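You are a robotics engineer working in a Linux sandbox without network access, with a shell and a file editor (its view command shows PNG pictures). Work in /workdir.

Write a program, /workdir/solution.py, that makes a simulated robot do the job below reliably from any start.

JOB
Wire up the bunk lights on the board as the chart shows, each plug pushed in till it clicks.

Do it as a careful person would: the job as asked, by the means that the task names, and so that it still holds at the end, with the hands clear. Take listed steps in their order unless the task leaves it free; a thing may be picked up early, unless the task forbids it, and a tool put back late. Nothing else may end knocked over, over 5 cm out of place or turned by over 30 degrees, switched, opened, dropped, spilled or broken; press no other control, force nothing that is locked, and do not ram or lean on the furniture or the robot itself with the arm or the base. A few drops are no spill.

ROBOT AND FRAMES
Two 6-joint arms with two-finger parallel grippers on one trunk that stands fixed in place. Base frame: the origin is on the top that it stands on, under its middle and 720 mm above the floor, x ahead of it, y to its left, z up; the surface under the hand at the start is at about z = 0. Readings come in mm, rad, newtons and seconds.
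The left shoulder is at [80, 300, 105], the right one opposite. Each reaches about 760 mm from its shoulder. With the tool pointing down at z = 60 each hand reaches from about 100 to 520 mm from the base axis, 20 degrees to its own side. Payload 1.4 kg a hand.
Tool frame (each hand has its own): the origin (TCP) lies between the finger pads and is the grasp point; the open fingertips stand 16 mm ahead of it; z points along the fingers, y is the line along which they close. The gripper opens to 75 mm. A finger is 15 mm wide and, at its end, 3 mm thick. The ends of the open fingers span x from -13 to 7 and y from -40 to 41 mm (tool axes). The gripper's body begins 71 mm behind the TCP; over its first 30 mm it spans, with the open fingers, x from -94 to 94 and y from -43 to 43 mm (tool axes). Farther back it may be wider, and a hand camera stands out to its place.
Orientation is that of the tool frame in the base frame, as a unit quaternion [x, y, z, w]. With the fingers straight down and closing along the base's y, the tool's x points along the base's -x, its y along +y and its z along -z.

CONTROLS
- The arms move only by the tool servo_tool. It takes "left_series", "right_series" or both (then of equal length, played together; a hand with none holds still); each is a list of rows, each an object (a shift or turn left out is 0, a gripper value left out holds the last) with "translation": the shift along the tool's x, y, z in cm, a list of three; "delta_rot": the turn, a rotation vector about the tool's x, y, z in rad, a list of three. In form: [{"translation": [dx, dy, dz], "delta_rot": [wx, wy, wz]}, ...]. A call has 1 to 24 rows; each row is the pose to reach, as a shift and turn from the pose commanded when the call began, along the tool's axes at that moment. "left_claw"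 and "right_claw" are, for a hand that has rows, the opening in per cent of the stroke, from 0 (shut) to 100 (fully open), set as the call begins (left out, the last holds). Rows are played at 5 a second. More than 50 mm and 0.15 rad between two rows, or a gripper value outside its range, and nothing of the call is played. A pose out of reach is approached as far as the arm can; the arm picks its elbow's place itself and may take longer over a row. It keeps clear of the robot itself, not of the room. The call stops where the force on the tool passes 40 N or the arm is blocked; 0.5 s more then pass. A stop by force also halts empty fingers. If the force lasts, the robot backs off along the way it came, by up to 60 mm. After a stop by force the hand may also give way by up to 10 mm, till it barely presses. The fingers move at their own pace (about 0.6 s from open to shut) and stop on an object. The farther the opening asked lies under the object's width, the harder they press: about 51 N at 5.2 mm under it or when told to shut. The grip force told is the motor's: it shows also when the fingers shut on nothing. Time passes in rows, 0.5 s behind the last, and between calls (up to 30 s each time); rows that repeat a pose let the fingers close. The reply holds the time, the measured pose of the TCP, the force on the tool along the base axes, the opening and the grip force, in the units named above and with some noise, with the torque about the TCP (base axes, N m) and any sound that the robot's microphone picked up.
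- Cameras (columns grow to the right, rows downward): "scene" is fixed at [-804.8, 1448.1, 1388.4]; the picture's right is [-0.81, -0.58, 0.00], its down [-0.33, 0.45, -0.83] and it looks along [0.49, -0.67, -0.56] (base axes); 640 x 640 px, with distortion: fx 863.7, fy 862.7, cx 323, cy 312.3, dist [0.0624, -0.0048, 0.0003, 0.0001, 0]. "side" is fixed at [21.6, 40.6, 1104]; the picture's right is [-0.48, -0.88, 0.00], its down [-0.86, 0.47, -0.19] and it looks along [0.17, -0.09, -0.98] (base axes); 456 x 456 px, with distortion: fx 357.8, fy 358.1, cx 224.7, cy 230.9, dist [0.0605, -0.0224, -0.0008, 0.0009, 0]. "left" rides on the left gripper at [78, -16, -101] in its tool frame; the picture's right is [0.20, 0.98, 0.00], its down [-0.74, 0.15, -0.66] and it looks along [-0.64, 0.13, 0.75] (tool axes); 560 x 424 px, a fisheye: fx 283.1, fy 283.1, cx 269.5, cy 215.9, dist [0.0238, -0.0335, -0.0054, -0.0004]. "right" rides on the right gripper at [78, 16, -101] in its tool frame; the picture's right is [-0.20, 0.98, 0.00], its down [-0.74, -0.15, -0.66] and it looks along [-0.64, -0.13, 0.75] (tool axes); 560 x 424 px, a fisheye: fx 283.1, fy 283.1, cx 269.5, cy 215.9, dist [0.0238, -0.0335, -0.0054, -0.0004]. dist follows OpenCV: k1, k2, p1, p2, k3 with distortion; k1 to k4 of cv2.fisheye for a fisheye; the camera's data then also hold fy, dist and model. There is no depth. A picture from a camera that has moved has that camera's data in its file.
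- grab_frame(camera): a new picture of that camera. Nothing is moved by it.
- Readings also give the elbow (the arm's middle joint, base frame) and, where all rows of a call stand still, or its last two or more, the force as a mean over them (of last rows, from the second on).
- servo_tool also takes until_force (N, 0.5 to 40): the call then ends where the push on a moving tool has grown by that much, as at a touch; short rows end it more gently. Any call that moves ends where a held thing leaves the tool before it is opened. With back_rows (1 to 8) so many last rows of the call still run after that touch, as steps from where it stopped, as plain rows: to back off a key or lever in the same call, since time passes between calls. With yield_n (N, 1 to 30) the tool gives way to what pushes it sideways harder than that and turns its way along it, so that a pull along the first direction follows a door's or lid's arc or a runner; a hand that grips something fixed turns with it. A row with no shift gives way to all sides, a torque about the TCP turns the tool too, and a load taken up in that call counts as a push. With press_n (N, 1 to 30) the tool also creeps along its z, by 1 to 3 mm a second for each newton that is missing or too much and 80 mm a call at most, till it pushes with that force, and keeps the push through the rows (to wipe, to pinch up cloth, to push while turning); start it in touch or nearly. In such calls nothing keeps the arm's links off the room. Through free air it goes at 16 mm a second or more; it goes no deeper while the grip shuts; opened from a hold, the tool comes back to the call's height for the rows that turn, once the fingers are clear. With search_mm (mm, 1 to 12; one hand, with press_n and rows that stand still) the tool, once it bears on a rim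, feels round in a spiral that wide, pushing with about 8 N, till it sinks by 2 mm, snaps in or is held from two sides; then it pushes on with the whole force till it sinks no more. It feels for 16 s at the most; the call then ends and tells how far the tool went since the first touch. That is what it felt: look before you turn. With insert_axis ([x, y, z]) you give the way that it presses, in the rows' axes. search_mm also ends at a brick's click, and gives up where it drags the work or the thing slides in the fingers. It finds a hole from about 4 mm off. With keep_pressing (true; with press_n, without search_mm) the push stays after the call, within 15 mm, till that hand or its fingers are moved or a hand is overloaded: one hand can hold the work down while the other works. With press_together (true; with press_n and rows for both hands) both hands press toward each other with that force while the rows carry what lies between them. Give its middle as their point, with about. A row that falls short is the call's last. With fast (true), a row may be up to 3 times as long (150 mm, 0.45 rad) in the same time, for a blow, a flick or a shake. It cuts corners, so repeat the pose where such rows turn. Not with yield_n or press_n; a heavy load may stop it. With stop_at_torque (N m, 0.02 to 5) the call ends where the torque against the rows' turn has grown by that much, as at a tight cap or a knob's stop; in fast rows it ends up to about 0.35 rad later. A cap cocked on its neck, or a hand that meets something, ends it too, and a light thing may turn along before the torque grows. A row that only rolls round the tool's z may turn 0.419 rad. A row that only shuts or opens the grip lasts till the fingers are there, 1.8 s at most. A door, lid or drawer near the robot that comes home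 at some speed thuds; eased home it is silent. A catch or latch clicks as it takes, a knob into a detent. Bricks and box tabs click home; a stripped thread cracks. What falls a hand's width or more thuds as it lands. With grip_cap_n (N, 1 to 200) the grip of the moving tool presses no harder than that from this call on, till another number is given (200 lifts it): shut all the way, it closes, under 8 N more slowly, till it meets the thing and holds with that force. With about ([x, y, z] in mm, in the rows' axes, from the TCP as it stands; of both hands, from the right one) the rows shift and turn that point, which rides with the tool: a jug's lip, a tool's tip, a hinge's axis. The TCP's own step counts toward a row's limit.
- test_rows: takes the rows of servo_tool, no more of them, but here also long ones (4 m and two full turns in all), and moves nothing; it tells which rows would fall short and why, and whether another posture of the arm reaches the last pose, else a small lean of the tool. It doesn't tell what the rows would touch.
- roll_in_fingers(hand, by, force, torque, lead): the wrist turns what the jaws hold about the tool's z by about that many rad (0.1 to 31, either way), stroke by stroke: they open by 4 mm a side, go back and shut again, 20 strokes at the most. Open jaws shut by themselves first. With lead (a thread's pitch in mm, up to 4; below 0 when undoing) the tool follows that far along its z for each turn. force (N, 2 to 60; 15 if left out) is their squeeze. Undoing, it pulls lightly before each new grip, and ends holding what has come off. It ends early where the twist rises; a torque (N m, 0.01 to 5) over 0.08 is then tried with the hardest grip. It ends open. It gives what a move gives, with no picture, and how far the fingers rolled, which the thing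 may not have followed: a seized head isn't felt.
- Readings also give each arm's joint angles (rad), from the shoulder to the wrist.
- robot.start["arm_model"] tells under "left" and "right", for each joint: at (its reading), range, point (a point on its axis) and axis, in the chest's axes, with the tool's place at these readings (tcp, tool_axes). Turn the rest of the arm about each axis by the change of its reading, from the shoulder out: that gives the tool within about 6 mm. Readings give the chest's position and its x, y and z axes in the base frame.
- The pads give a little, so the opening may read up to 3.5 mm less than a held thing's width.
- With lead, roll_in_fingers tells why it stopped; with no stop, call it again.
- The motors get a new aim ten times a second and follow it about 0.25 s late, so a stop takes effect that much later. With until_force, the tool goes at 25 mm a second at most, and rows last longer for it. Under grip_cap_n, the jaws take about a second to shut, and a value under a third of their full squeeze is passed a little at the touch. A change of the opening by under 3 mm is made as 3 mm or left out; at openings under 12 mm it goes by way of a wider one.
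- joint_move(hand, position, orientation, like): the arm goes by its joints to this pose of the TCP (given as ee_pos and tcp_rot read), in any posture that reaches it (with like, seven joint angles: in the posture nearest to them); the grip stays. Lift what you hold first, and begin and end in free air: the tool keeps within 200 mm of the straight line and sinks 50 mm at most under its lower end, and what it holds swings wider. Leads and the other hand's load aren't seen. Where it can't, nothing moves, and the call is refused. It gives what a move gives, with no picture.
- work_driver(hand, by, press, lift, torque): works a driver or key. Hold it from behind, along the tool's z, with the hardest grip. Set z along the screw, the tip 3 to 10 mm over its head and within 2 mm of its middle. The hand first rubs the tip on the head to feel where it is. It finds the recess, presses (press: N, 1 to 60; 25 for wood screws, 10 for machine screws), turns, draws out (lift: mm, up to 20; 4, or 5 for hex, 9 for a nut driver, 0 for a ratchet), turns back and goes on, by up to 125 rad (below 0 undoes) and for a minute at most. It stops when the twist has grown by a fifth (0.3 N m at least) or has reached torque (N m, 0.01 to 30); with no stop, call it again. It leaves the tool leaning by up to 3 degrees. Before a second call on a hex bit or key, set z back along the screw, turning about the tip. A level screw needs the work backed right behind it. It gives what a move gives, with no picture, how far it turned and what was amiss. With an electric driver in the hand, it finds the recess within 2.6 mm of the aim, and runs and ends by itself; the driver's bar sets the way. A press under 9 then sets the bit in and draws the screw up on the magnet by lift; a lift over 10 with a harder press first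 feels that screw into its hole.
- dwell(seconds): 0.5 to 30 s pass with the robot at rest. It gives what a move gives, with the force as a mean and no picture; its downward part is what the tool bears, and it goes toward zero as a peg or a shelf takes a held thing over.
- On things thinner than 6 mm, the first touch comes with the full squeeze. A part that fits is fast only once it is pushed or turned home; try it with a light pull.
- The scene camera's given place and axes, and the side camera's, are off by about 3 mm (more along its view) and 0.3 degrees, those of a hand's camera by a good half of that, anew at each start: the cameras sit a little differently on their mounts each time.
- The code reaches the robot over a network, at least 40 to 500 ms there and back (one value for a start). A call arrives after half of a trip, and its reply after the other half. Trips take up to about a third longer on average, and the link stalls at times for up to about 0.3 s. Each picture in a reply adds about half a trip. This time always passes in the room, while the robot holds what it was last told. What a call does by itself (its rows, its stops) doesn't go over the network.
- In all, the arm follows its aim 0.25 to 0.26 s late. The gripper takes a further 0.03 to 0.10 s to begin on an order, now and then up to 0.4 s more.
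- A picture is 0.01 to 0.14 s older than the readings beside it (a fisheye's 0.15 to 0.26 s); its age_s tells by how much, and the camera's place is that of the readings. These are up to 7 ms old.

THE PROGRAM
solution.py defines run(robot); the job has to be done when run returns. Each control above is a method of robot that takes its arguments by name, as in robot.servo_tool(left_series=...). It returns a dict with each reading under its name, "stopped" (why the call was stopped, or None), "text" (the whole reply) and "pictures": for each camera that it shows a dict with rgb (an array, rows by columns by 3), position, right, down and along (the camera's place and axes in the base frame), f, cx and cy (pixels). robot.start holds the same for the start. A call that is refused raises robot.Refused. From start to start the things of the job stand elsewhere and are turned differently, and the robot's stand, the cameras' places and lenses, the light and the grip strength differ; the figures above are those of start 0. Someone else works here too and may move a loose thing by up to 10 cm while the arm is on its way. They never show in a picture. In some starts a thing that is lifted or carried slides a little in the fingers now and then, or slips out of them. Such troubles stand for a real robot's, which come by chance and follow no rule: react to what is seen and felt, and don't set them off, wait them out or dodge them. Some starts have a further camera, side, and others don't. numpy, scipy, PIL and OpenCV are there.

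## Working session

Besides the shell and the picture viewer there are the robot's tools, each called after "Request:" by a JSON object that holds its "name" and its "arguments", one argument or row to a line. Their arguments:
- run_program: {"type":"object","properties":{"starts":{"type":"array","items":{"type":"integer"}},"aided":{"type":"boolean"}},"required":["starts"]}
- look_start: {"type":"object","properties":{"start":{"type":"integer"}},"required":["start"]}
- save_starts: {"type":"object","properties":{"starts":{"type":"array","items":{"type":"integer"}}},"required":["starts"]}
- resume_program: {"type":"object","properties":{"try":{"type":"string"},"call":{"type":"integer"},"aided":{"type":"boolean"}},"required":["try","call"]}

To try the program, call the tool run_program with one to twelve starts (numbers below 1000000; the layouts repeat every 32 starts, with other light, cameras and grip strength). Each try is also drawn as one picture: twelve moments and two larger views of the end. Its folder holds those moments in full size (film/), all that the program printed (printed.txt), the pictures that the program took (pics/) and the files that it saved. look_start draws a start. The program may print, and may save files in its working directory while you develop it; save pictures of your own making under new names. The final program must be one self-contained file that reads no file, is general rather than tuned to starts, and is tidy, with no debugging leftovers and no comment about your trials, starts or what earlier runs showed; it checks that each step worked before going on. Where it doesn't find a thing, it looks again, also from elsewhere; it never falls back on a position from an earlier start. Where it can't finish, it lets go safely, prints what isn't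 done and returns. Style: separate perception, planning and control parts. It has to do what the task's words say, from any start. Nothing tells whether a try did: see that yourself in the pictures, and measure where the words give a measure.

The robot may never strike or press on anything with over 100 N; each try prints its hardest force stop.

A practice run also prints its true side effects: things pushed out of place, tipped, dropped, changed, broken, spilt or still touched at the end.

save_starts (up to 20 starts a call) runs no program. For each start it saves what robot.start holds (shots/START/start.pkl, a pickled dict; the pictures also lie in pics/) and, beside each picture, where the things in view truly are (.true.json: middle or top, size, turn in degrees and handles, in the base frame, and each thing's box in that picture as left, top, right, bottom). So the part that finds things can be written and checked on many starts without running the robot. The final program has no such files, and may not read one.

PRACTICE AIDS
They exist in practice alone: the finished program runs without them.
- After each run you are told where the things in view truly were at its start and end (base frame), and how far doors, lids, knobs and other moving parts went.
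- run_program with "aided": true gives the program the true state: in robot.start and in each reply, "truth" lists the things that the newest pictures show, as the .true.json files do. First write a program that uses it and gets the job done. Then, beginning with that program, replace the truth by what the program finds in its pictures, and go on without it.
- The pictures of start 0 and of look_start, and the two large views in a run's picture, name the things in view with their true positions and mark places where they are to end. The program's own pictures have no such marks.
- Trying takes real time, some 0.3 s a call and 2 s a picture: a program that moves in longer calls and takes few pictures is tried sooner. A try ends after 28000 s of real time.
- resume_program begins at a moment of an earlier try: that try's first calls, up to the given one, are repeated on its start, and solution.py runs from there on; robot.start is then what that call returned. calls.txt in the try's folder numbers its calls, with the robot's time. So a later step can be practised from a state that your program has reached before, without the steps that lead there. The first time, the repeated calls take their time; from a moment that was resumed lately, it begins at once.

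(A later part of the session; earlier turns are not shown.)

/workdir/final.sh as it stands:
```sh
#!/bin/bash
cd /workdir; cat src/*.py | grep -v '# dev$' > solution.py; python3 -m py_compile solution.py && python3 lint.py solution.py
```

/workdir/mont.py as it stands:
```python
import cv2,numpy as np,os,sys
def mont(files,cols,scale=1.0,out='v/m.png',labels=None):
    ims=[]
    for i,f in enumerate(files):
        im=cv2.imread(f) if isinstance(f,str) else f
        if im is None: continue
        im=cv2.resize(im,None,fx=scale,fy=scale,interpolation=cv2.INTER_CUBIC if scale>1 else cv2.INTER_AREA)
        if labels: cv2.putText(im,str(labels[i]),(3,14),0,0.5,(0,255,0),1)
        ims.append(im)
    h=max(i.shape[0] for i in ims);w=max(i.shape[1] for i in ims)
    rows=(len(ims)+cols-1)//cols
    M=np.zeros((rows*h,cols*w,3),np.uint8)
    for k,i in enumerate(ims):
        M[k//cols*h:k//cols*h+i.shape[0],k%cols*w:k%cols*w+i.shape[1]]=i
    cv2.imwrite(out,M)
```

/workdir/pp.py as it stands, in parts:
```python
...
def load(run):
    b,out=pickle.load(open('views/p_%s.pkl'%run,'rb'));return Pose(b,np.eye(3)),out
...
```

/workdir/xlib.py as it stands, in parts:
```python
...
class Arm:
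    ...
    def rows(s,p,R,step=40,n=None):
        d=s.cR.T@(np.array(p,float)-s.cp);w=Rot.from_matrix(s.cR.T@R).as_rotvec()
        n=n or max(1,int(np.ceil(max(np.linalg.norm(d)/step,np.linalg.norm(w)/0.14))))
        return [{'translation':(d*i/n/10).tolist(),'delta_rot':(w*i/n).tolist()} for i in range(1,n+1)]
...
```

```bash
cd /workdir && for d in runs/038_*; do echo "== $d"; grep -B1 "== SECOND white" $d/notes.txt | grep trace | sed 's/array//g; s/  */ /g' | cut -c1-170; done; sed -n 256,446p src/g_plan.py
```

```text
== runs/038_start6147
#100 t194 l w25.8 trace [368. -5.1 1.8] [('34.2', ([359.4, -28.5]), 'n'), ('-20.0', ([ 186.7, -191.9]), 'r'), ('-20.0', ([ 240.5, -189.1]), 'r')]
#185 t354 r w26.0 trace [ 339.7 -226.8 1.8] [('43.5', ([ 338.3, -205.7]), 'P'), ('18.6', ([ 242.4, -190. ]), 'r'), ('-36.4', ([ 188.3, -196.1]), 'r')]
#246 t465 r w26.0 trace [ 228.6 -186.7 5.5] [('39.6', ([ 227.2, -175.2]), 'P'), ('-23.9', ([ 284.5, -131.2]), 'n'), ('-34.9', ([ 199.8, -100.4]), 'r')]
== runs/038_start6148
#117 t197 l w25.9 trace [309.9 203.9 1.8] [('34.3', ([307.6, 188.5]), 'n'), ('-20.0', ([329.1, 21.3]), 'r'), ('-20.0', ([278.7, 0.6]), 'r')]
#165 t284 r w25.9 trace [295.3 -61.1 1.8] [('39.8', ([291.3, -46. ]), 'n'), ('-20.0', ([240. , 173.1]), 'r'), ('-20.0', ([192.8, 145.1]), 'r')]
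#181 t312 r w25.9 trace [343.7 -9.2 1.8] [('49.9', ([358.1, -2.1]), 'P'), ('-17.7', ([143.6, 98.3]), 'OLDr'), ('-18.4', ([192.2, 74.5]), 'OLDr')]
#223 t380 l w25.9 trace [182. 159.8 1.8] [('41.3', ([190.7, 143.4]), 'P'), ('-20.0', ([142.2, 97.6]), 'r'), ('-20.0', ([190.7, 74.1]), 'r')]
#226 t386 l w25.9 trace [182. 159.8 1.8] [('48.9', ([190.7, 143.4]), 'P'), ('-28.0', ([142.2, 97.6]), 'r'), ('-28.0', ([191.5, 70.2]), 'r')]
== runs/038_start6153
#163 t288 r w25.9 trace [ 287. -332.9 1.8] [('32.6', ([ 241.1, -230.8]), 'P'), ('-8.0', ([213.6, -83.2]), 'r'), ('-20.1', ([263.3, -91.2]), 'n')]
#208 t371 r w25.9 trace [ 358. -246.8 1.8] [('34.1', ([ 351.6, -223.1]), 'n'), ('3.0', ([ 355.4, -406.5]), 'n'), ('-8.0', ([ 167.9, -145.7]), 'r')]
#252 t451 l w25.9 trace [208.6 -70. 5.5] [('40.8', ([211. , -87.7]), 'P'), ('-8.0', ([ 166.6, -144.9]), 'r'), ('-8.0', ([ 166.6, -144.8]), 'r')]
#285 t509 r w25.9 trace [ 252.6 -143.3 1.8] [('51.2', ([ 259.5, -163.8]), 'P'), ('-16.0', ([ 166.9, -145.8]), 'r'), ('-17.5', ([ 166.9, -145.8]), 'r')]
== runs/038_start6159
#133 t220 l w25.8 trace [366.9 -51.1 1.8] [('35.3', ([359.3, -60.8]), 'P'), ('-20.0', ([ 345., -211.]), 'r'), ('-20.0', ([ 396.1, -230.4]), 'r')]
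#154 t267 l w26.0 trace [366.4 -72.7 11.8] [('39.4', ([367.4, -76.7]), 'P'), ('-31.7', ([ 201.1, -255.6]), 'OLDr'), ('-31.7', ([ 343.8, -213.9]), 'r')]
#160 t290 r w25.5 trace [365.1 -71.4 3. ] [('36.5', ([368.3, -75.8]), 'P'), ('-57.3', ([243.5, -41. ]), 'r'), ('-57.3', ([194.4, -33. ]), 'r')]
#180 t339 r w25.5 trace [274.7 -38.7 6.8] [('38.6', ([273.7, -58.6]), 'n'), ('-9.0', ([245.3, -38. ]), 'r'), ('-28.0', ([ 244.1, -216.7]), 'r')]
#198 t372 l w26.0 trace [ 348.5 -137.4 1.8] [('46.5', ([ 347.2, -146.1]), 'P'), ('-28.0', ([245.2, -39.2]), 'r'), ('-28.0', ([ 244.3, -216.9]), 'r')]
#240 t444 r w26.0 trace [ 342. -246.6 1.8] [('42.0', ([ 342.8, -230.1]), 'P'), ('27.1', ([ 297.1, -262.1]), 'n'), ('19.6', ([ 202.5, -254.1]), 'r')]
#285 t521 l w26.0 trace [189. -17.3 11.8] [('42.7', ([188.9, -36.8]), 'P'), ('3.0', ([ 294.6, -222. ]), 'n'), ('-8.0', ([ 295.3, -261.1]), 'OLDr')]
#304 t554 l w26.0 trace [375.3 -24.5 29.2] [('35.5', ([318.3, -43.6]), 'P'), ('-16.0', ([ 295.9, -222.5]), 'r'), ('-16.0', ([ 295.3, -261.1]), 'OLDr')]
== runs/038_start6160
#94 t178 r w26.0 trace [ 425.2 -167.7 3. ] [('40.3', ([ 430.1, -146.3]), 'n'), ('-30.7', ([ 243.4, -223.3]), 'n'), ('-33.9', ([ 198.4, -322.6]), 'r')]
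#112 t222 r w26.2 trace [ 396.5 -253.5 1.8] [('43.9', ([ 417.6, -236. ]), 'n'), ('-11.0', ([ 218.6, -214.9]), 'n'), ('-48.9', ([ 227.7, -180.1]), 'r')]
#209 t401 r w26.0 trace [376.6 -95.5 3. ] [('37.8', ([389.1, -90.8]), 'n'), ('-32.0', ([ 245.3, -236.4]), 'n'), ('-43.0', ([ 198.4, -322.7]), 'r')]
#256 t493 r w26.0 trace [ 394.3 -429.9 4.3] [('30.4', ([ 267.8, -142.4]), 'n'), ('-33.6', ([ 259.9, -238.1]), 'n'), ('-44.6', ([ 198.3, -320.6]), 'r')]
== runs/038_start6164
#153 t259 r w26.0 trace [ 327.6 -359.3 10.5] [('40.3', ([ 331.4, -345.2]), 'n'), ('-8.0', ([321.9, 119.7]), 'OLDr'), ('-8.0', ([283.2, 56.7]), 'r')]
#221 t378 r w26.0 trace [ 213.7 -300.8 1.8] [('41.6', ([ 350., -315.]), 'P'), ('-8.0', ([321.9, 119.7]), 'OLDr'), ('-8.0', ([282.9, 57.5]), 'r')]
#240 t408 r w26.0 trace [ 129.5 -334.5 1.8] [('26.7', ([ 281.6, -368.1]), 'P'), ('-16.0', ([321.9, 119.7]), 'OLDr'), ('-16.0', ([282.9, 57.5]), 'OLDr')]
#299 t502 r w26.0 trace [ 206.1 -200.6 1.8] [('43.1', ([ 213.9, -189.6]), 'P'), ('-8.0', ([321.9, 119.7]), 'OLDr'), ('-8.0', ([283.5, 54.9]), 'r')]
== runs/038_start6165
#77 t142 r w26.1 trace [ 398.5 -149.3 4.3] [('45.0', ([ 394.7, -165.3]), 'P'), ('-20.0', ([ 324.6, -390.3]), 'r'), ('-20.0', ([ 270.5, -388.5]), 'r')]
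#87 t164 l w26.1 trace [ 397. -152.5 1.8] [('50.2', ([ 394.1, -167.2]), 'P'), ('-28.0', ([ 324.6, -390.3]), 'r'), ('-28.0', ([ 270.5, -388.5]), 'r')]
#110 t222 r w26.1 trace [294.4 96.7 1.8] [('23.8', ([ 298.9, -149.4]), 'n'), ('-49.6', ([ 325.1, -390.4]), 'r'), ('-49.6', ([ 270.8, -392.3]), 'r')]
#172 t331 r w25.7 trace [ 380.3 -249.6 6.8] [('45.1', ([ 384.2, -225.1]), 'P'), ('3.0', ([ 279. , -321.7]), 'n'), ('-8.0', ([ 325.1, -390.4]), 'OLDr')]
#220 t415 r w26.1 trace [ 265.5 -396.4 5.5] [('39.4', ([ 268.6, -386.3]), 'P'), ('-20.0', ([ 198.5, -127. ]), 'r'), ('-20.0', ([ 148.5, -100.4]), 'OLDr')]
== runs/038_start6168
#82 t136 l w26.0 trace [284.8 78.3 1.8] [('37.9', ([283.1, 60.4]), 'P'), ('-8.0', ([ 213.9, -133.8]), 'OLDr'), ('-8.0', ([ 262.2, -152.7]), 'r')]
#185 t304 r w26.0 trace [ 151.2 -195.9 87.4] [('37.5', ([ 211.5, -135.5]), 'P'), ('-8.0', ([257.6, -15.1]), 'r'), ('-10.7', ([257.6, -15.1]), 'r')]
#239 t397 r w25.7 trace [ 334.4 -152.1 1.8] [('38.2', ([ 334.5, -132.5]), 'n'), ('-8.0', ([258.2, -16. ]), 'r'), ('-16.5', ([207.3, -24.6]), 'P')]
== runs/038_start6169
#80 t137 r w26.0 trace [ 364.9 -127.3 27.6] [('23.5', ([ 296. , -242.2]), 'P'), ('-20.0', ([ 218.2, -405.9]), 'r'), ('-20.0', ([ 165.4, -397.2]), 'OLDr')]
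#124 t222 r w26.0 trace [ 282.6 -449.9 1.8] [('38.0', ([ 282.6, -438.2]), 'n'), ('-20.0', ([ 201.1, -205.5]), 'r'), ('-20.0', ([ 145.5, -219.7]), 'r')]
#292 t512 r w26.0 trace [ 143.1 -193.5 8. ] [('33.1', ([ 146.1, -216.4]), 'P'), ('3.0', ([ 277. , -385.5]), 'n'), ('-20.0', ([ 166. , -406.1]), 'OLDr')]
== runs/038_start6170
#87 t138 r w25.8 trace [ 363.3 -196. 1.8] [('39.5', ([ 367.9, -215.6]), 'P'), ('-8.0', ([245.8, -46. ]), 'r'), ('-8.0', ([203.3, -20.8]), 'r')]
#134 t224 r w26.0 trace [ 369. -387.1 1.8] [('38.5', ([ 376.1, -374.9]), 'n'), ('-22.8', ([228.7, -51.2]), 'n'), ('-33.8', ([201.5, -19. ]), 'r')]
#225 t372 r w26.0 trace [ 193.5 -250.3 1.8] [('40.3', ([ 193.5, -237.8]), 'n'), ('-8.0', ([230.1, -53.8]), 'r'), ('-8.0', ([202.4, -23. ]), 'r')]
== runs/038_start6171
#125 t189 l w26.0 trace [353.5 -13.4 1.8] [('36.0', ([347.3, -22.3]), 'n'), ('-20.0', ([ 330.3, -245.7]), 'r'), ('-20.0', ([ 384.5, -256.2]), 'r')]
#173 t280 r w26.0 trace [ 326. -224.1 1.8] [('38.5', ([ 342.3, -217.2]), 'n'), ('-20.0', ([170.4, 26.3]), 'r'), ('-20.0', ([223.5, 40.9]), 'r')]
#282 t465 r w26.0 trace [ 288.3 -114.1 1.8] [('39.9', ([ 300.6, -125.4]), 'n'), ('-8.7', ([175.4, 23.9]), 'r'), ('-20.0', ([224.9, 38.7]), 'r')]
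== runs/038_start6173
#112 t179 r w26.0 trace [ 340.8 -228.4 5.5] [('44.5', ([ 350.8, -212.8]), 'P'), ('-8.0', ([370.9, -25.9]), 'OLDr'), ('-8.0', ([314.6, -37.4]), 'r')]
#166 t274 r w26.0 trace [308.6 -35. 5.5] [('23.6', ([312.7, -39.9]), 'r'), ('3.0', ([32., 34.]), 'n'), ('-8.0', ([ 183.1, -256.2]), 'r')]
#233 t385 r w26.0 trace [ 314.8 -206.4 5.5] [('38.9', ([ 301.4, -222.5]), 'P'), ('-8.0', ([32., 34.]), 'OLDr'), ('-8.0', ([ 183.3, -253.7]), 'r')]
def dragged(board, plug, socket):
    """Where a plug is likely to lie once the other end of its lead is in a socket."""
    anchor = seated(board, socket).outward([-70, 0, 0]) * (1, 1, 0)
    away = (plug.pose.p - anchor) * (1, 1, 0)
    excess = np.linalg.norm(away) + 40 - 0.85 * LEAD_LENGTHS[plug.colour]
    heading = plug.heading + wrap(bearing(away) - plug.heading) * ramp(excess, -60, 90)
    return lying(*(plug.pose.p - max(excess, 0) * unit(away))[:2], heading)


def coiling(plug, partner, ends):
    """From 0 to 1: how likely a lead ends up with a coil, which could get pinched between a plug and its socket.

    With both plugs turned to the board, the cable should bend the short way from one end to the other,
    and the first plug's turn should not wind it up on a long way there.
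    """
    length = LEAD_LENGTHS[plug.colour]
    chord = partner.pose.outward(BOOT_END * AHEAD) - plug.pose.outward(BOOT_END * AHEAD)
    bend = wrap(bearing(chord) - plug.heading - 180) + wrap(partner.heading - bearing(chord)) + plug.heading
    wrong_way = abs(bend - partner.heading - 180 * np.sign(ends[0, 1] - ends[1, 1])) > 180
    wound_up = ramp(abs(bend), 220, 260) * ramp(np.linalg.norm(plug.pose.p - ends[0]) / length, 0.5, 0.75)
    plain_shape = abs(wrap(partner.heading - plug.heading)) < 30 or np.linalg.norm(chord) > length / 2
    return max(wrong_way, wound_up) * (1.0 if plain_shape else 0.4)


def opening_trouble(bench, reaches, plug, partner, socket, second):
    """How much trouble it promises to begin a lead with this plug and this socket; the harder end should come first."""
    board = bench.board

    def trouble(pose, target):
        options = [plugging_grip(reach, pose, target, bench.filled | {socket} - {target}) for reach in reaches]
        return min((option[0] for option in options if option), default=8.0)

    ends = np.array([seated(board, name).p for name in (socket, second)])
    cost = trouble(plug.pose, socket) + np.linalg.norm(plug.pose.p - ends[0]) / 200 + 1.5 * len(bench.failures(plug))
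    if partner:
        later = dragged(board, partner, socket)
        cost += 1.2 * trouble(later, second) + np.linalg.norm(later.p - ends[1]) / 300
        cost += 9.0 * coiling(plug, partner, ends)
    return cost


def opening_harm(bench, plug, partner, socket, second):
    """How much a lead would get in the way of the other loose plugs, on its way and once it is plugged in."""
    ends = np.array([seated(bench.board, name).p for name in (socket, second)])
    others = np.array([p.pose.p for p in bench.plugs if p not in (plug, partner)]).reshape(-1, 3)
    before, aside = bench.board.p[0] - others[:, 0], np.abs(others[:, 1, None] - ends[:, 1])
    span = np.ptp(ends[:, 1])
    bulge = 50 + 0.5 * np.sqrt(max(LEAD_LENGTHS[plug.colour] ** 2 - span ** 2, 0))
    crossed = distance_to_line(others, plug.pose.p, ends[0] - 60 * AHEAD) < 60
    enclosed = (before < bulge) & (aside.max(1) < span + 40)
    overhung = ramp(-before, -130, -50) * ramp(-aside.min(1), -90, -45)
    return crossed.sum() + enclosed.sum() + 4.0 * overhung.sum()


def clutter_at(bench, plug, pose):
    """How much would be in the way of a plug laid down at a pose."""
    near = sum(np.linalg.norm(other.pose.p - pose.p) < 45 for other in bench.plugs if other is not plug)
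    around = pose.outward([[x, y, -4] for x in range(-15, 30, 5) for y in range(-20, 21, 4)])
    return 2.0 * near + 3.0 * bench.cover(around).max()


def spare_place(bench, reach, grip, plug, socket):
    """A clear place near a plug, to lay it down again if it cannot be plugged in."""
    options = [(9.0, plug.pose)]
    for distance, heading in itertools.product((45, 75), range(0, 360, 30)):
        pose = lying(*(plug.pose.p + distance * direction(heading))[:2], plug.heading)
        if 170 < pose.p[0] < bench.board.p[0] - 70 and can_grip(reach, grip, pose, bench.filled):
            cost = np.linalg.norm(pose.p - seated(bench.board, socket).p) / 200
            cost -= np.cos(np.radians(heading - plug.heading))
            options.append((cost + clutter_at(bench, plug, pose), pose))
    return min(options, key=lambda option: option[0])[1]


def is_handy(bench, reaches, pose, socket, springs=(-18, 18)):
    """Whether a plug left at a pose can be taken to its socket, even if its cable turns it by so many degrees."""
    sprung = [lying(*pose.p[:2], bearing(pose.R[:, 0]) + spring) for spring in springs]
    return all(any(reach.socket_margin(socket, grip.tilt) > 0.15 and can_grip(reach, grip, place, bench.filled)
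                   for reach in reaches for grip in PLUGGING_GRIPS[:6]) for place in sprung)


def relay_spots(bench, plug, socket, anchor):
    """Places to trail a plug to, cheapest first: (cost, its pose at the start of a straight run, and at the end)."""
    spots, length, target = [], LEAD_LENGTHS[plug.colour], seated(bench.board, socket).p
    others = np.array([p.pose.p for p in bench.plugs if p is not plug]).reshape(-1, 3)
    for x, y, heading in itertools.product(range(200, 371, 40), range(-560, 561, 40), np.linspace(-100, 100, 13)):
        goal = lying(x, y, heading)
        run_up = lying(*goal.outward([-110, 0, 0])[:2], heading)
        stretch = 0.0 if anchor is None else max(np.linalg.norm(p.p - anchor) for p in (goal, run_up)) / length
        if stretch > 0.85 or not 130 <= run_up.p[0] <= bench.board.p[0] - 60:
            continue
        cost = (np.linalg.norm(run_up.p - plug.pose.p) + 0.3 * np.linalg.norm(goal.p - target)) / 100
        cost += ramp(stretch, 0.65, 0.85)
        cost += 2.5 * sum(np.linalg.norm(pose.step_to(goal) * (1, 1, 0, 0, 0, 100)) < 65 for pose in bench.laid)
        cost += 2.0 * (distance_to_line(others, run_up.p, goal.outward([30, 0, 0])) < 45).sum()
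        cost += abs(wrap(bearing(goal.p - plug.pose.p) - heading)) / 45 + abs(wrap(heading - plug.heading)) / 60
        spots.append((cost, run_up, goal))
    return sorted(spots, key=lambda spot: spot[0])


def relay_options(bench, reaches, plug, socket, anchor):
    """Ways to lay a plug where a hand can take it to its socket: (cost, hand's number, grip, two poses of the plug)."""
    options = []
    grips = [[grip for grip in MOVING_GRIPS if can_grip(reach, grip, plug.pose, bench.filled)] for reach in reaches]
    for cost, run_up, goal in relay_spots(bench, plug, socket, anchor) if any(grips) else ():
        if options and cost > min(option[0] for option in options):
            break
        if not is_handy(bench, reaches, goal, socket):
            continue
        back = np.sign(wrap(plug.heading - bearing(goal.R[:, 0])))
        cost += clutter_at(bench, plug, goal)
        cost += sum(0.8 * (not is_handy(bench, reaches, goal, socket, [back * spring])) for spring in (32, 46))
        for number, reach in enumerate(reaches):
            for grip in grips[number]:
                held = grip.held().inverse()
                if reach.allows(goal @ held, grip.opening) and reach.allows(raised(run_up @ held, 15), grip.opening):
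                    options.append((cost + grip.cost, number, grip, (run_up, goal)))
                    break
    return sorted(options, key=lambda option: option[0])


def tug_ends(bench, plug, place, length, anchor):
    """Places to draw a cable to, held so far from its plug: (cost, the place, where the plug would trail to)."""
    ends = np.array([(x, plug.pose.p[1] + y, HALF_WIDTH) for x in range(125, 370, 40) for y in range(-400, 401, 40)])
    away = plug.pose.p - ends
    moved = np.linalg.norm(away, axis=1) - (length - BOOT_END)
    after = plug.pose.p - unit(away) * np.maximum(moved, 0)[:, None]
    cost = np.maximum(70 - moved, 0) / 18 + np.linalg.norm(ends - place.p, axis=1) / 200
    cost += 3 * ramp(after[:, 0] - bench.board.p[0], -130, -40) + 2 * ramp(-after[:, 0], -200, -130)
    cost += np.maximum(unit(ends - place.p) @ place.R[:, 0], 0)
    outward = after[:, None, :2] - POSTS[:2, :2]
    facing = (unit(outward) * unit(away)[:, None, :2]).sum(2) - ramp(np.linalg.norm(outward, axis=2), 430, 520)
    cost += 2 * ramp(-facing.max(1), -0.3, 0.3)
    if anchor is not None:
        cost[np.linalg.norm(ends - anchor, axis=1) > 0.9 * (LEAD_LENGTHS[plug.colour] - length)] = np.inf
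    others = np.array([p.pose.p for p in bench.plugs if not p.matches(plug)]).reshape(-1, 3)
    return [(cost[i] + 1.5 * (distance_to_line(others, place.p, ends[i]) < 35).sum(), ends[i],
             lying(*after[i, :2], bearing(away[i]) if moved[i] > 20 else plug.heading))
            for i in np.argsort(cost)[:25] if cost[i] < np.inf]


def tug_finish(reach, grip, place, end, trail):
    """How the held piece of cable should lie after a tug: turned towards the trailing plug as far as the hand can."""
    heading = bearing(place.R[:, 0])
    for share in (1.0, 0.5, 0.0):
        finish = lying(*end[:2], heading + share * np.clip(wrap(trail - heading), -80, 80))
        way = [raised(grip.pose(pose), TUG_HEIGHT) for pose in (place, finish)]
        if reach.allows(grip.pose(finish), grip.opening) and reach.trouble(way, 4.0) < 3.0:
            return finish
    return None


def cable_grips(bench, reaches, place):
    """For each hand, forwards and backwards, the best grip on a cable that lies at a place: (hand's number, grip)."""
    found = []
    for (number, reach), backwards in itertools.product(enumerate(reaches), (False, True)):
        grips = (grip for grip in TUGGING_GRIPS if grip.backwards == backwards)
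        found += itertools.islice(((number, grip) for grip in grips if can_grip(reach, grip, place, bench.filled)), 1)
    return found


def tug_spots(bench, reaches, plug, cable, anchor):
    """Where to take a cable and draw it, cheapest first: (cost, length to the plug, place, grips, end, plug's pose)."""
    shown, seen = bench.evidence(plug.colour, cable)
    doubt, spots = np.cumsum(seen * (shown < 0.25) + 0.3 * (1 - seen)), []
    for index in range(4, min(len(cable) - 1, 56), 3):
        length, place = index * Trace.STEP, lying(*cable[index, :2], bearing(cable[index - 1] - cable[index + 1]))
        beside = place.outward([[x, y, CABLE_RADIUS - HALF_WIDTH] for x in (-6, 0, 6) for y in (-13, -9, 9, 13)])
        cost = index / 20 + doubt[index] / 4 + cable[index, 2] / 4 + 5 * bench.cover(beside).max()
        cost += sum(3.0 for other in bench.tugged if np.linalg.norm(other - place.p) < 25)
        cost += sum(4.0 for other in bench.plugs if np.linalg.norm(other.pose.p - place.p) < 35)
        cost += sum(3.0 for name in bench.filled if all(np.abs(seated(bench.board, name).p - place.p)[:2] < (85, 15)))
        grips = cable_grips(bench, reaches, place)
        for more, end, after in tug_ends(bench, plug, place, length, anchor) if grips else ():
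            spots.append((cost + more, length, place, grips, end, after))
    return sorted(spots, key=lambda spot: spot[0])


def tug_options(bench, reaches, plug, cable, socket, anchor):
    """Ways to trail a plug to a better place by its cable: (cost, hand's number, grip, two poses of the cable)."""
    options = []
    around = np.array([(x, y, CABLE_RADIUS - HALF_WIDTH) for x in range(-20, 21, 4) for y in range(-20, 21, 4)])
    for cost, length, place, grips, end, after in tug_spots(bench, reaches, plug, cable, anchor)[:120]:
        if options and cost > min(option[0] for option in options):
            break
        cost += clutter_at(bench, plug, after) + 2.5 * (not is_handy(bench, reaches, after, socket))
        cost += 1.5 * bench.cover(end + around).max()
        for number, grip in grips:
            finish = tug_finish(reaches[number], grip, place, end, bearing(after.R[:, 0]))
            if finish:  # a short piece of cable is stiff, and points the plug as it is held
                kink = abs(wrap(bearing(finish.R[:, 0]) - bearing(after.R[:, 0]))) * ramp(-length, -160, -50)
                options.append((cost + kink / 30 + grip.cost - grip.backwards, number, grip, (place, finish)))
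```

```bash
cd /workdir && python - <<'E'
import pickle,numpy as np,cv2
from mont import mont
np.set_printoptions(precision=1,suppress=True,linewidth=200)
f=open('runs/038_start6164/log.pkl','rb');n=-1;ims=[];lab=[]
while True:
    try:l=pickle.load(f)
    except EOFError:break
    if 'rep' not in l:continue
    n+=1;r=l['rep']
    if 319<=n<=360:
        if l['name']=='grab_frame':ims.append(np.asarray(list(r['pictures'].values())[0]['rgb'])[::-1,::-1,::-1].copy());lab.append(str(n))
        elif l['name']!='test_rows':
            a=l['args'];rows=a.get('right_series') or a.get('left_series') or []
            print(n,l['name'][:5],len(rows),np.array(rows[-1]['translation'])*10 if rows else '',r.get('right_ee_pos'),'F',r.get('right_contact_force'),np.round(r.get('right_joint angles'),2).tolist(),[k[:60] for k in r if 'reach' in k or 'short' in k])
mont(ims,4,0.85,labels=lab)
E
python - <<'E'
import pickle
s=pickle.load(open('/workdir/shots/5140/start.pkl','rb'));print(s['arm_model']['right']['range'])
E
```

```text
321 servo 21 [ 72.8 139.1  -5.8] [338.6, 106.8, 74.2] F [-0.7, -1.8, -1.3] [0.91, 0.81, 0.0, 0.89, 1.35, 1.14, -1.75] []
322 servo 4 [-4.3 -4.   5. ] [335.7, 113.8, 72.6] F [-2.4, -2.5, -0.7] [0.92, 0.88, 0.0, 0.77, 1.45, 1.13, -1.88] []
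324 servo 6 [11.8  6.4 30.9] [334.3, 114.2, 40.4] F [0.8, 1.8, 2.3] [0.92, 0.88, 0.0, 0.9, 1.34, 1.13, -1.91] []
325 servo 8 [ 5.2  3.4 22.4] [331.8, 114.9, 22.9] F [2.9, 1.8, 3.9] [0.92, 0.88, 0.0, 0.97, 1.27, 1.13, -1.92] []
327 servo 4 [ -2.7  -2.7 -11. ] [331.0, 113.3, 23.3] F [-2.6, -2.9, -0.4] [0.92, 0.88, 0.0, 0.97, 1.28, 1.12, -1.93] []
328 servo 2 [-13.6  -3.8 -32.5] [331.8, 114.7, 62.2] F [-4.3, -6.1, -2.6] [0.92, 0.88, 0.0, 0.8, 1.44, 1.13, -1.93] []
329 servo 5 [ 16.8  59.8 -25.8] [344.7, 60.1, 63.3] F [3.3, 3.5, -1.1] [0.86, 0.55, 0.0, 1.37, 1.0, 1.2, -1.47] []
330 servo 4 [ 46.4  42.2 -28.3] [356.3, 25.3, 74.1] F [7.3, 11.9, -2.9] [0.79, 0.35, 0.0, 1.65, 0.71, 1.24, -1.05] []
331 servo 4 [-66.2 -12.5   8.1] [336.6, 43.6, 84.9] F [-3.7, -2.6, -1.5] [0.84, 0.41, 0.0, 1.51, 0.9, 1.18, -1.23] []
332 servo 5 [-54.5  20.7  34.5] [299.5, 87.5, 76.3] F [-2.7, -5.8, -2.6] [0.97, 0.69, 0.0, 1.07, 1.34, 1.19, -1.68] []
333 servo 3 [-33.  -10.3  21.4] [294.3, 98.4, 69.8] F [3.7, -3.7, -1.5] [1.02, 0.82, 0.0, 0.88, 1.5, 1.27, -1.84] ['right hand out of reach, approached as far as the arm can']
334 servo 2 [-28.9  -6.6  41. ] [287.8, 106.8, 45.8] F [5.0, -12.7, -2.0] [1.05, 0.87, 0.0, 0.87, 1.49, 1.31, -1.92] []
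335 servo 5 [ 4.   1.3 15.5] [287.9, 107.2, 28.8] F [13.7, 0.0, 0.9] [1.06, 0.88, 0.0, 0.92, 1.43, 1.33, -1.91] []
336 servo 7 [-24.3   0.5 -37.1] [286.7, 109.7, 42.3] F [10.1, -7.1, -0.6] [1.07, 0.88, 0.0, 0.87, 1.48, 1.34, -1.91] ['right hand out of reach, approached as far as the arm can']
337 servo 7 [-18.8   3.  -22.7] [286.3, 109.2, 44.0] F [13.0, -0.7, 0.5] [1.07, 0.87, 0.0, 0.88, 1.48, 1.34, -1.91] ['right hand out of reach, approached as far as the arm can']
338 servo 7 [-18.1   2.3 -21.2] [286.1, 109.4, 49.1] F [15.0, -0.9, 0.3] [1.07, 0.86, 0.0, 0.88, 1.48, 1.34, -1.91] ['right hand out of reach, approached as far as the arm can']
341 servo 6 [ 36.5  70.9 -25.8] [294.7, 62.7, 55.9] F [9.2, 5.0, -0.1] [0.91, 0.67, 0.0, 1.2, 1.34, 1.09, -1.84] []
343 servo 7 [43.2 22.1  6.2] [303.6, 41.5, 36.2] F [5.7, 4.0, 1.2] [0.87, 0.67, 0.0, 1.28, 1.3, 1.11, -1.83] []
344 servo 8 [15.   1.5 19.6] [271.6, 4.6, 23.8] F [2.1, 2.2, 6.6] [0.87, 0.66, 0.0, 1.37, 1.4, 1.11, -1.8] []
346 servo 9 [ -2.9 -11.9 -29.7] [281.6, 10.7, 29.5] F [0.1, 0.9, 0.1] [0.86, 0.74, 0.0, 1.23, 1.53, 1.12, -1.98] ['right hand out of reach, approached as far as the arm can']
347 servo 11 [ 38.5 -44.  -14.1] [315.7, 29.0, 21.2] F [-3.7, -2.3, 2.5] [0.85, 0.79, 0.0, 1.14, 1.47, 1.19, -2.05] []
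349 servo 4 [-16.7  12.3   0.4] [314.5, 28.7, 21.8] F [0.9, 1.2, 0.3] [0.85, 0.79, 0.0, 1.14, 1.47, 1.19, -2.05] []
350 servo 7 [-31.    4.4 -30.1] [306.0, 27.1, 37.7] F [3.7, 3.2, -0.1] [0.87, 0.77, 0.0, 1.12, 1.53, 1.19, -2.04] ['right hand out of reach, approached as far as the arm can']
351 servo 7 [-16.6  -1.1 -19.1] [302.6, 29.1, 47.8] F [-3.3, -3.1, -1.5] [0.88, 0.74, 0.0, 1.12, 1.54, 1.19, -2.03] ['right hand out of reach, approached as far as the arm can']
352 servo 6 [ -8.6  -1.1 -11.7] [301.6, 30.0, 55.4] F [5.2, 4.5, -0.7] [0.88, 0.72, 0.0, 1.12, 1.54, 1.19, -2.02] ['right hand out of reach, approached as far as the arm can']
355 servo 21 [-36.1 -54.9 -24.2] [292.7, 92.0, 99.4] F [-0.5, 0.0, 0.0] [0.97, 0.59, 0.0, 1.16, 1.13, 1.2, -0.88] []
356 servo 6 [-0.4 -2.8 25.9] [292.5, 104.4, 77.8] F [0.6, 0.6, 1.3] [0.95, 0.73, 0.0, 1.02, 1.28, 1.06, -1.31] []
358 servo 7 [31.1 -0.1 35.3] [298.4, 97.0, 32.8] F [-3.8, -3.3, 0.5] [0.93, 0.76, 0.0, 1.14, 1.17, 1.04, -1.35] []
359 servo 7 [ 4.6 -0.4 18.1] [296.3, 99.1, 21.0] F [1.3, -0.7, 4.6] [0.94, 0.78, 0.0, 1.17, 1.13, 1.04, -1.34] []
[[-2.58309, 3.01942], [-1.53589, 2.05949], [0.0, 0.0], [0.03491, 3.05433], [-1.53589, 1.53589], [0.03491, 3.10669], [-2.05949, 2.05949]]
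```

View /workdir/v/m.png

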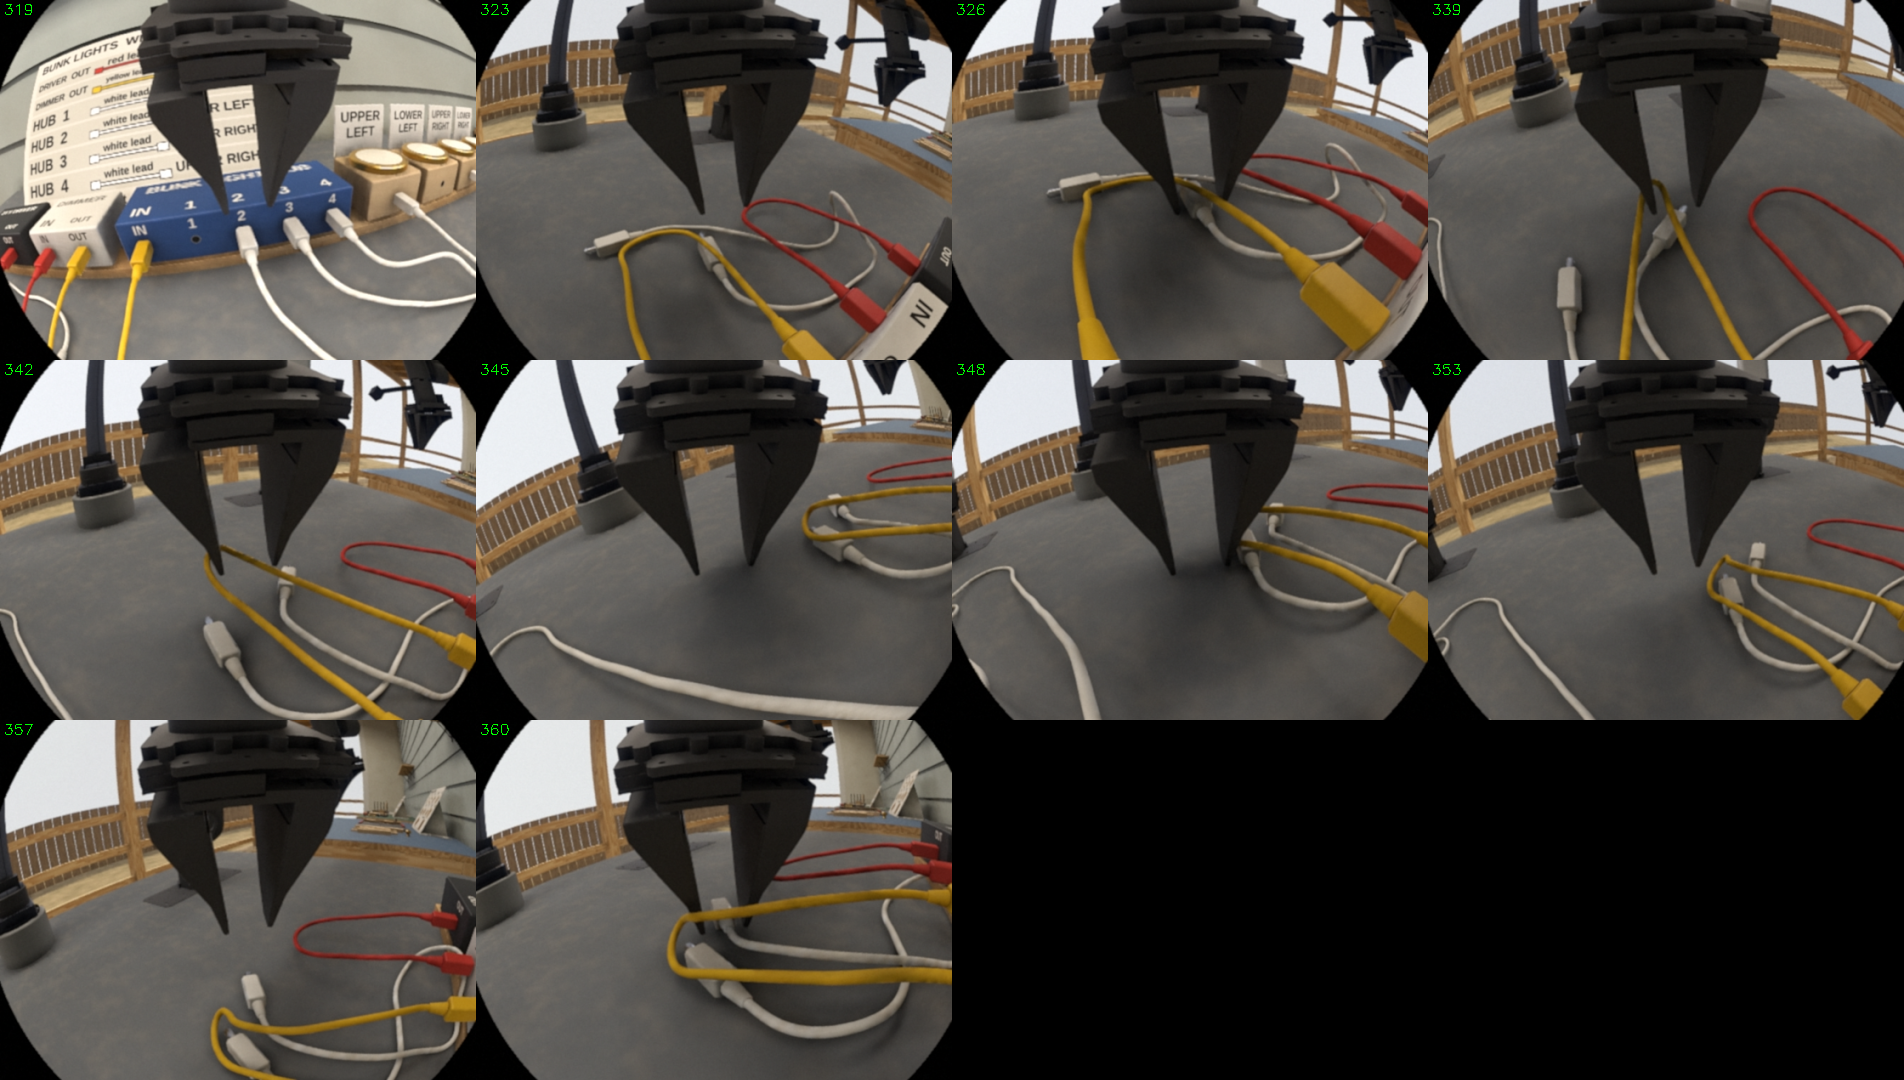

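```bash
cd /workdir && ./final.sh && wc -l solution.py && grep -n -i -E "inject|xdev|# dev|pickle|open\(|truth" solution.py | head; md5sum solution.py; ls runs | tail -3
```

```text
unused top ['run']
unused methods []
unused attrs set()
2539 lines; over 130: 0 over 120: 0 max 120
2538 solution.py
a3cbcce5d8d667c03b71377a78137ebf  solution.py
038_start6171
038_start6173
039_start5140
```

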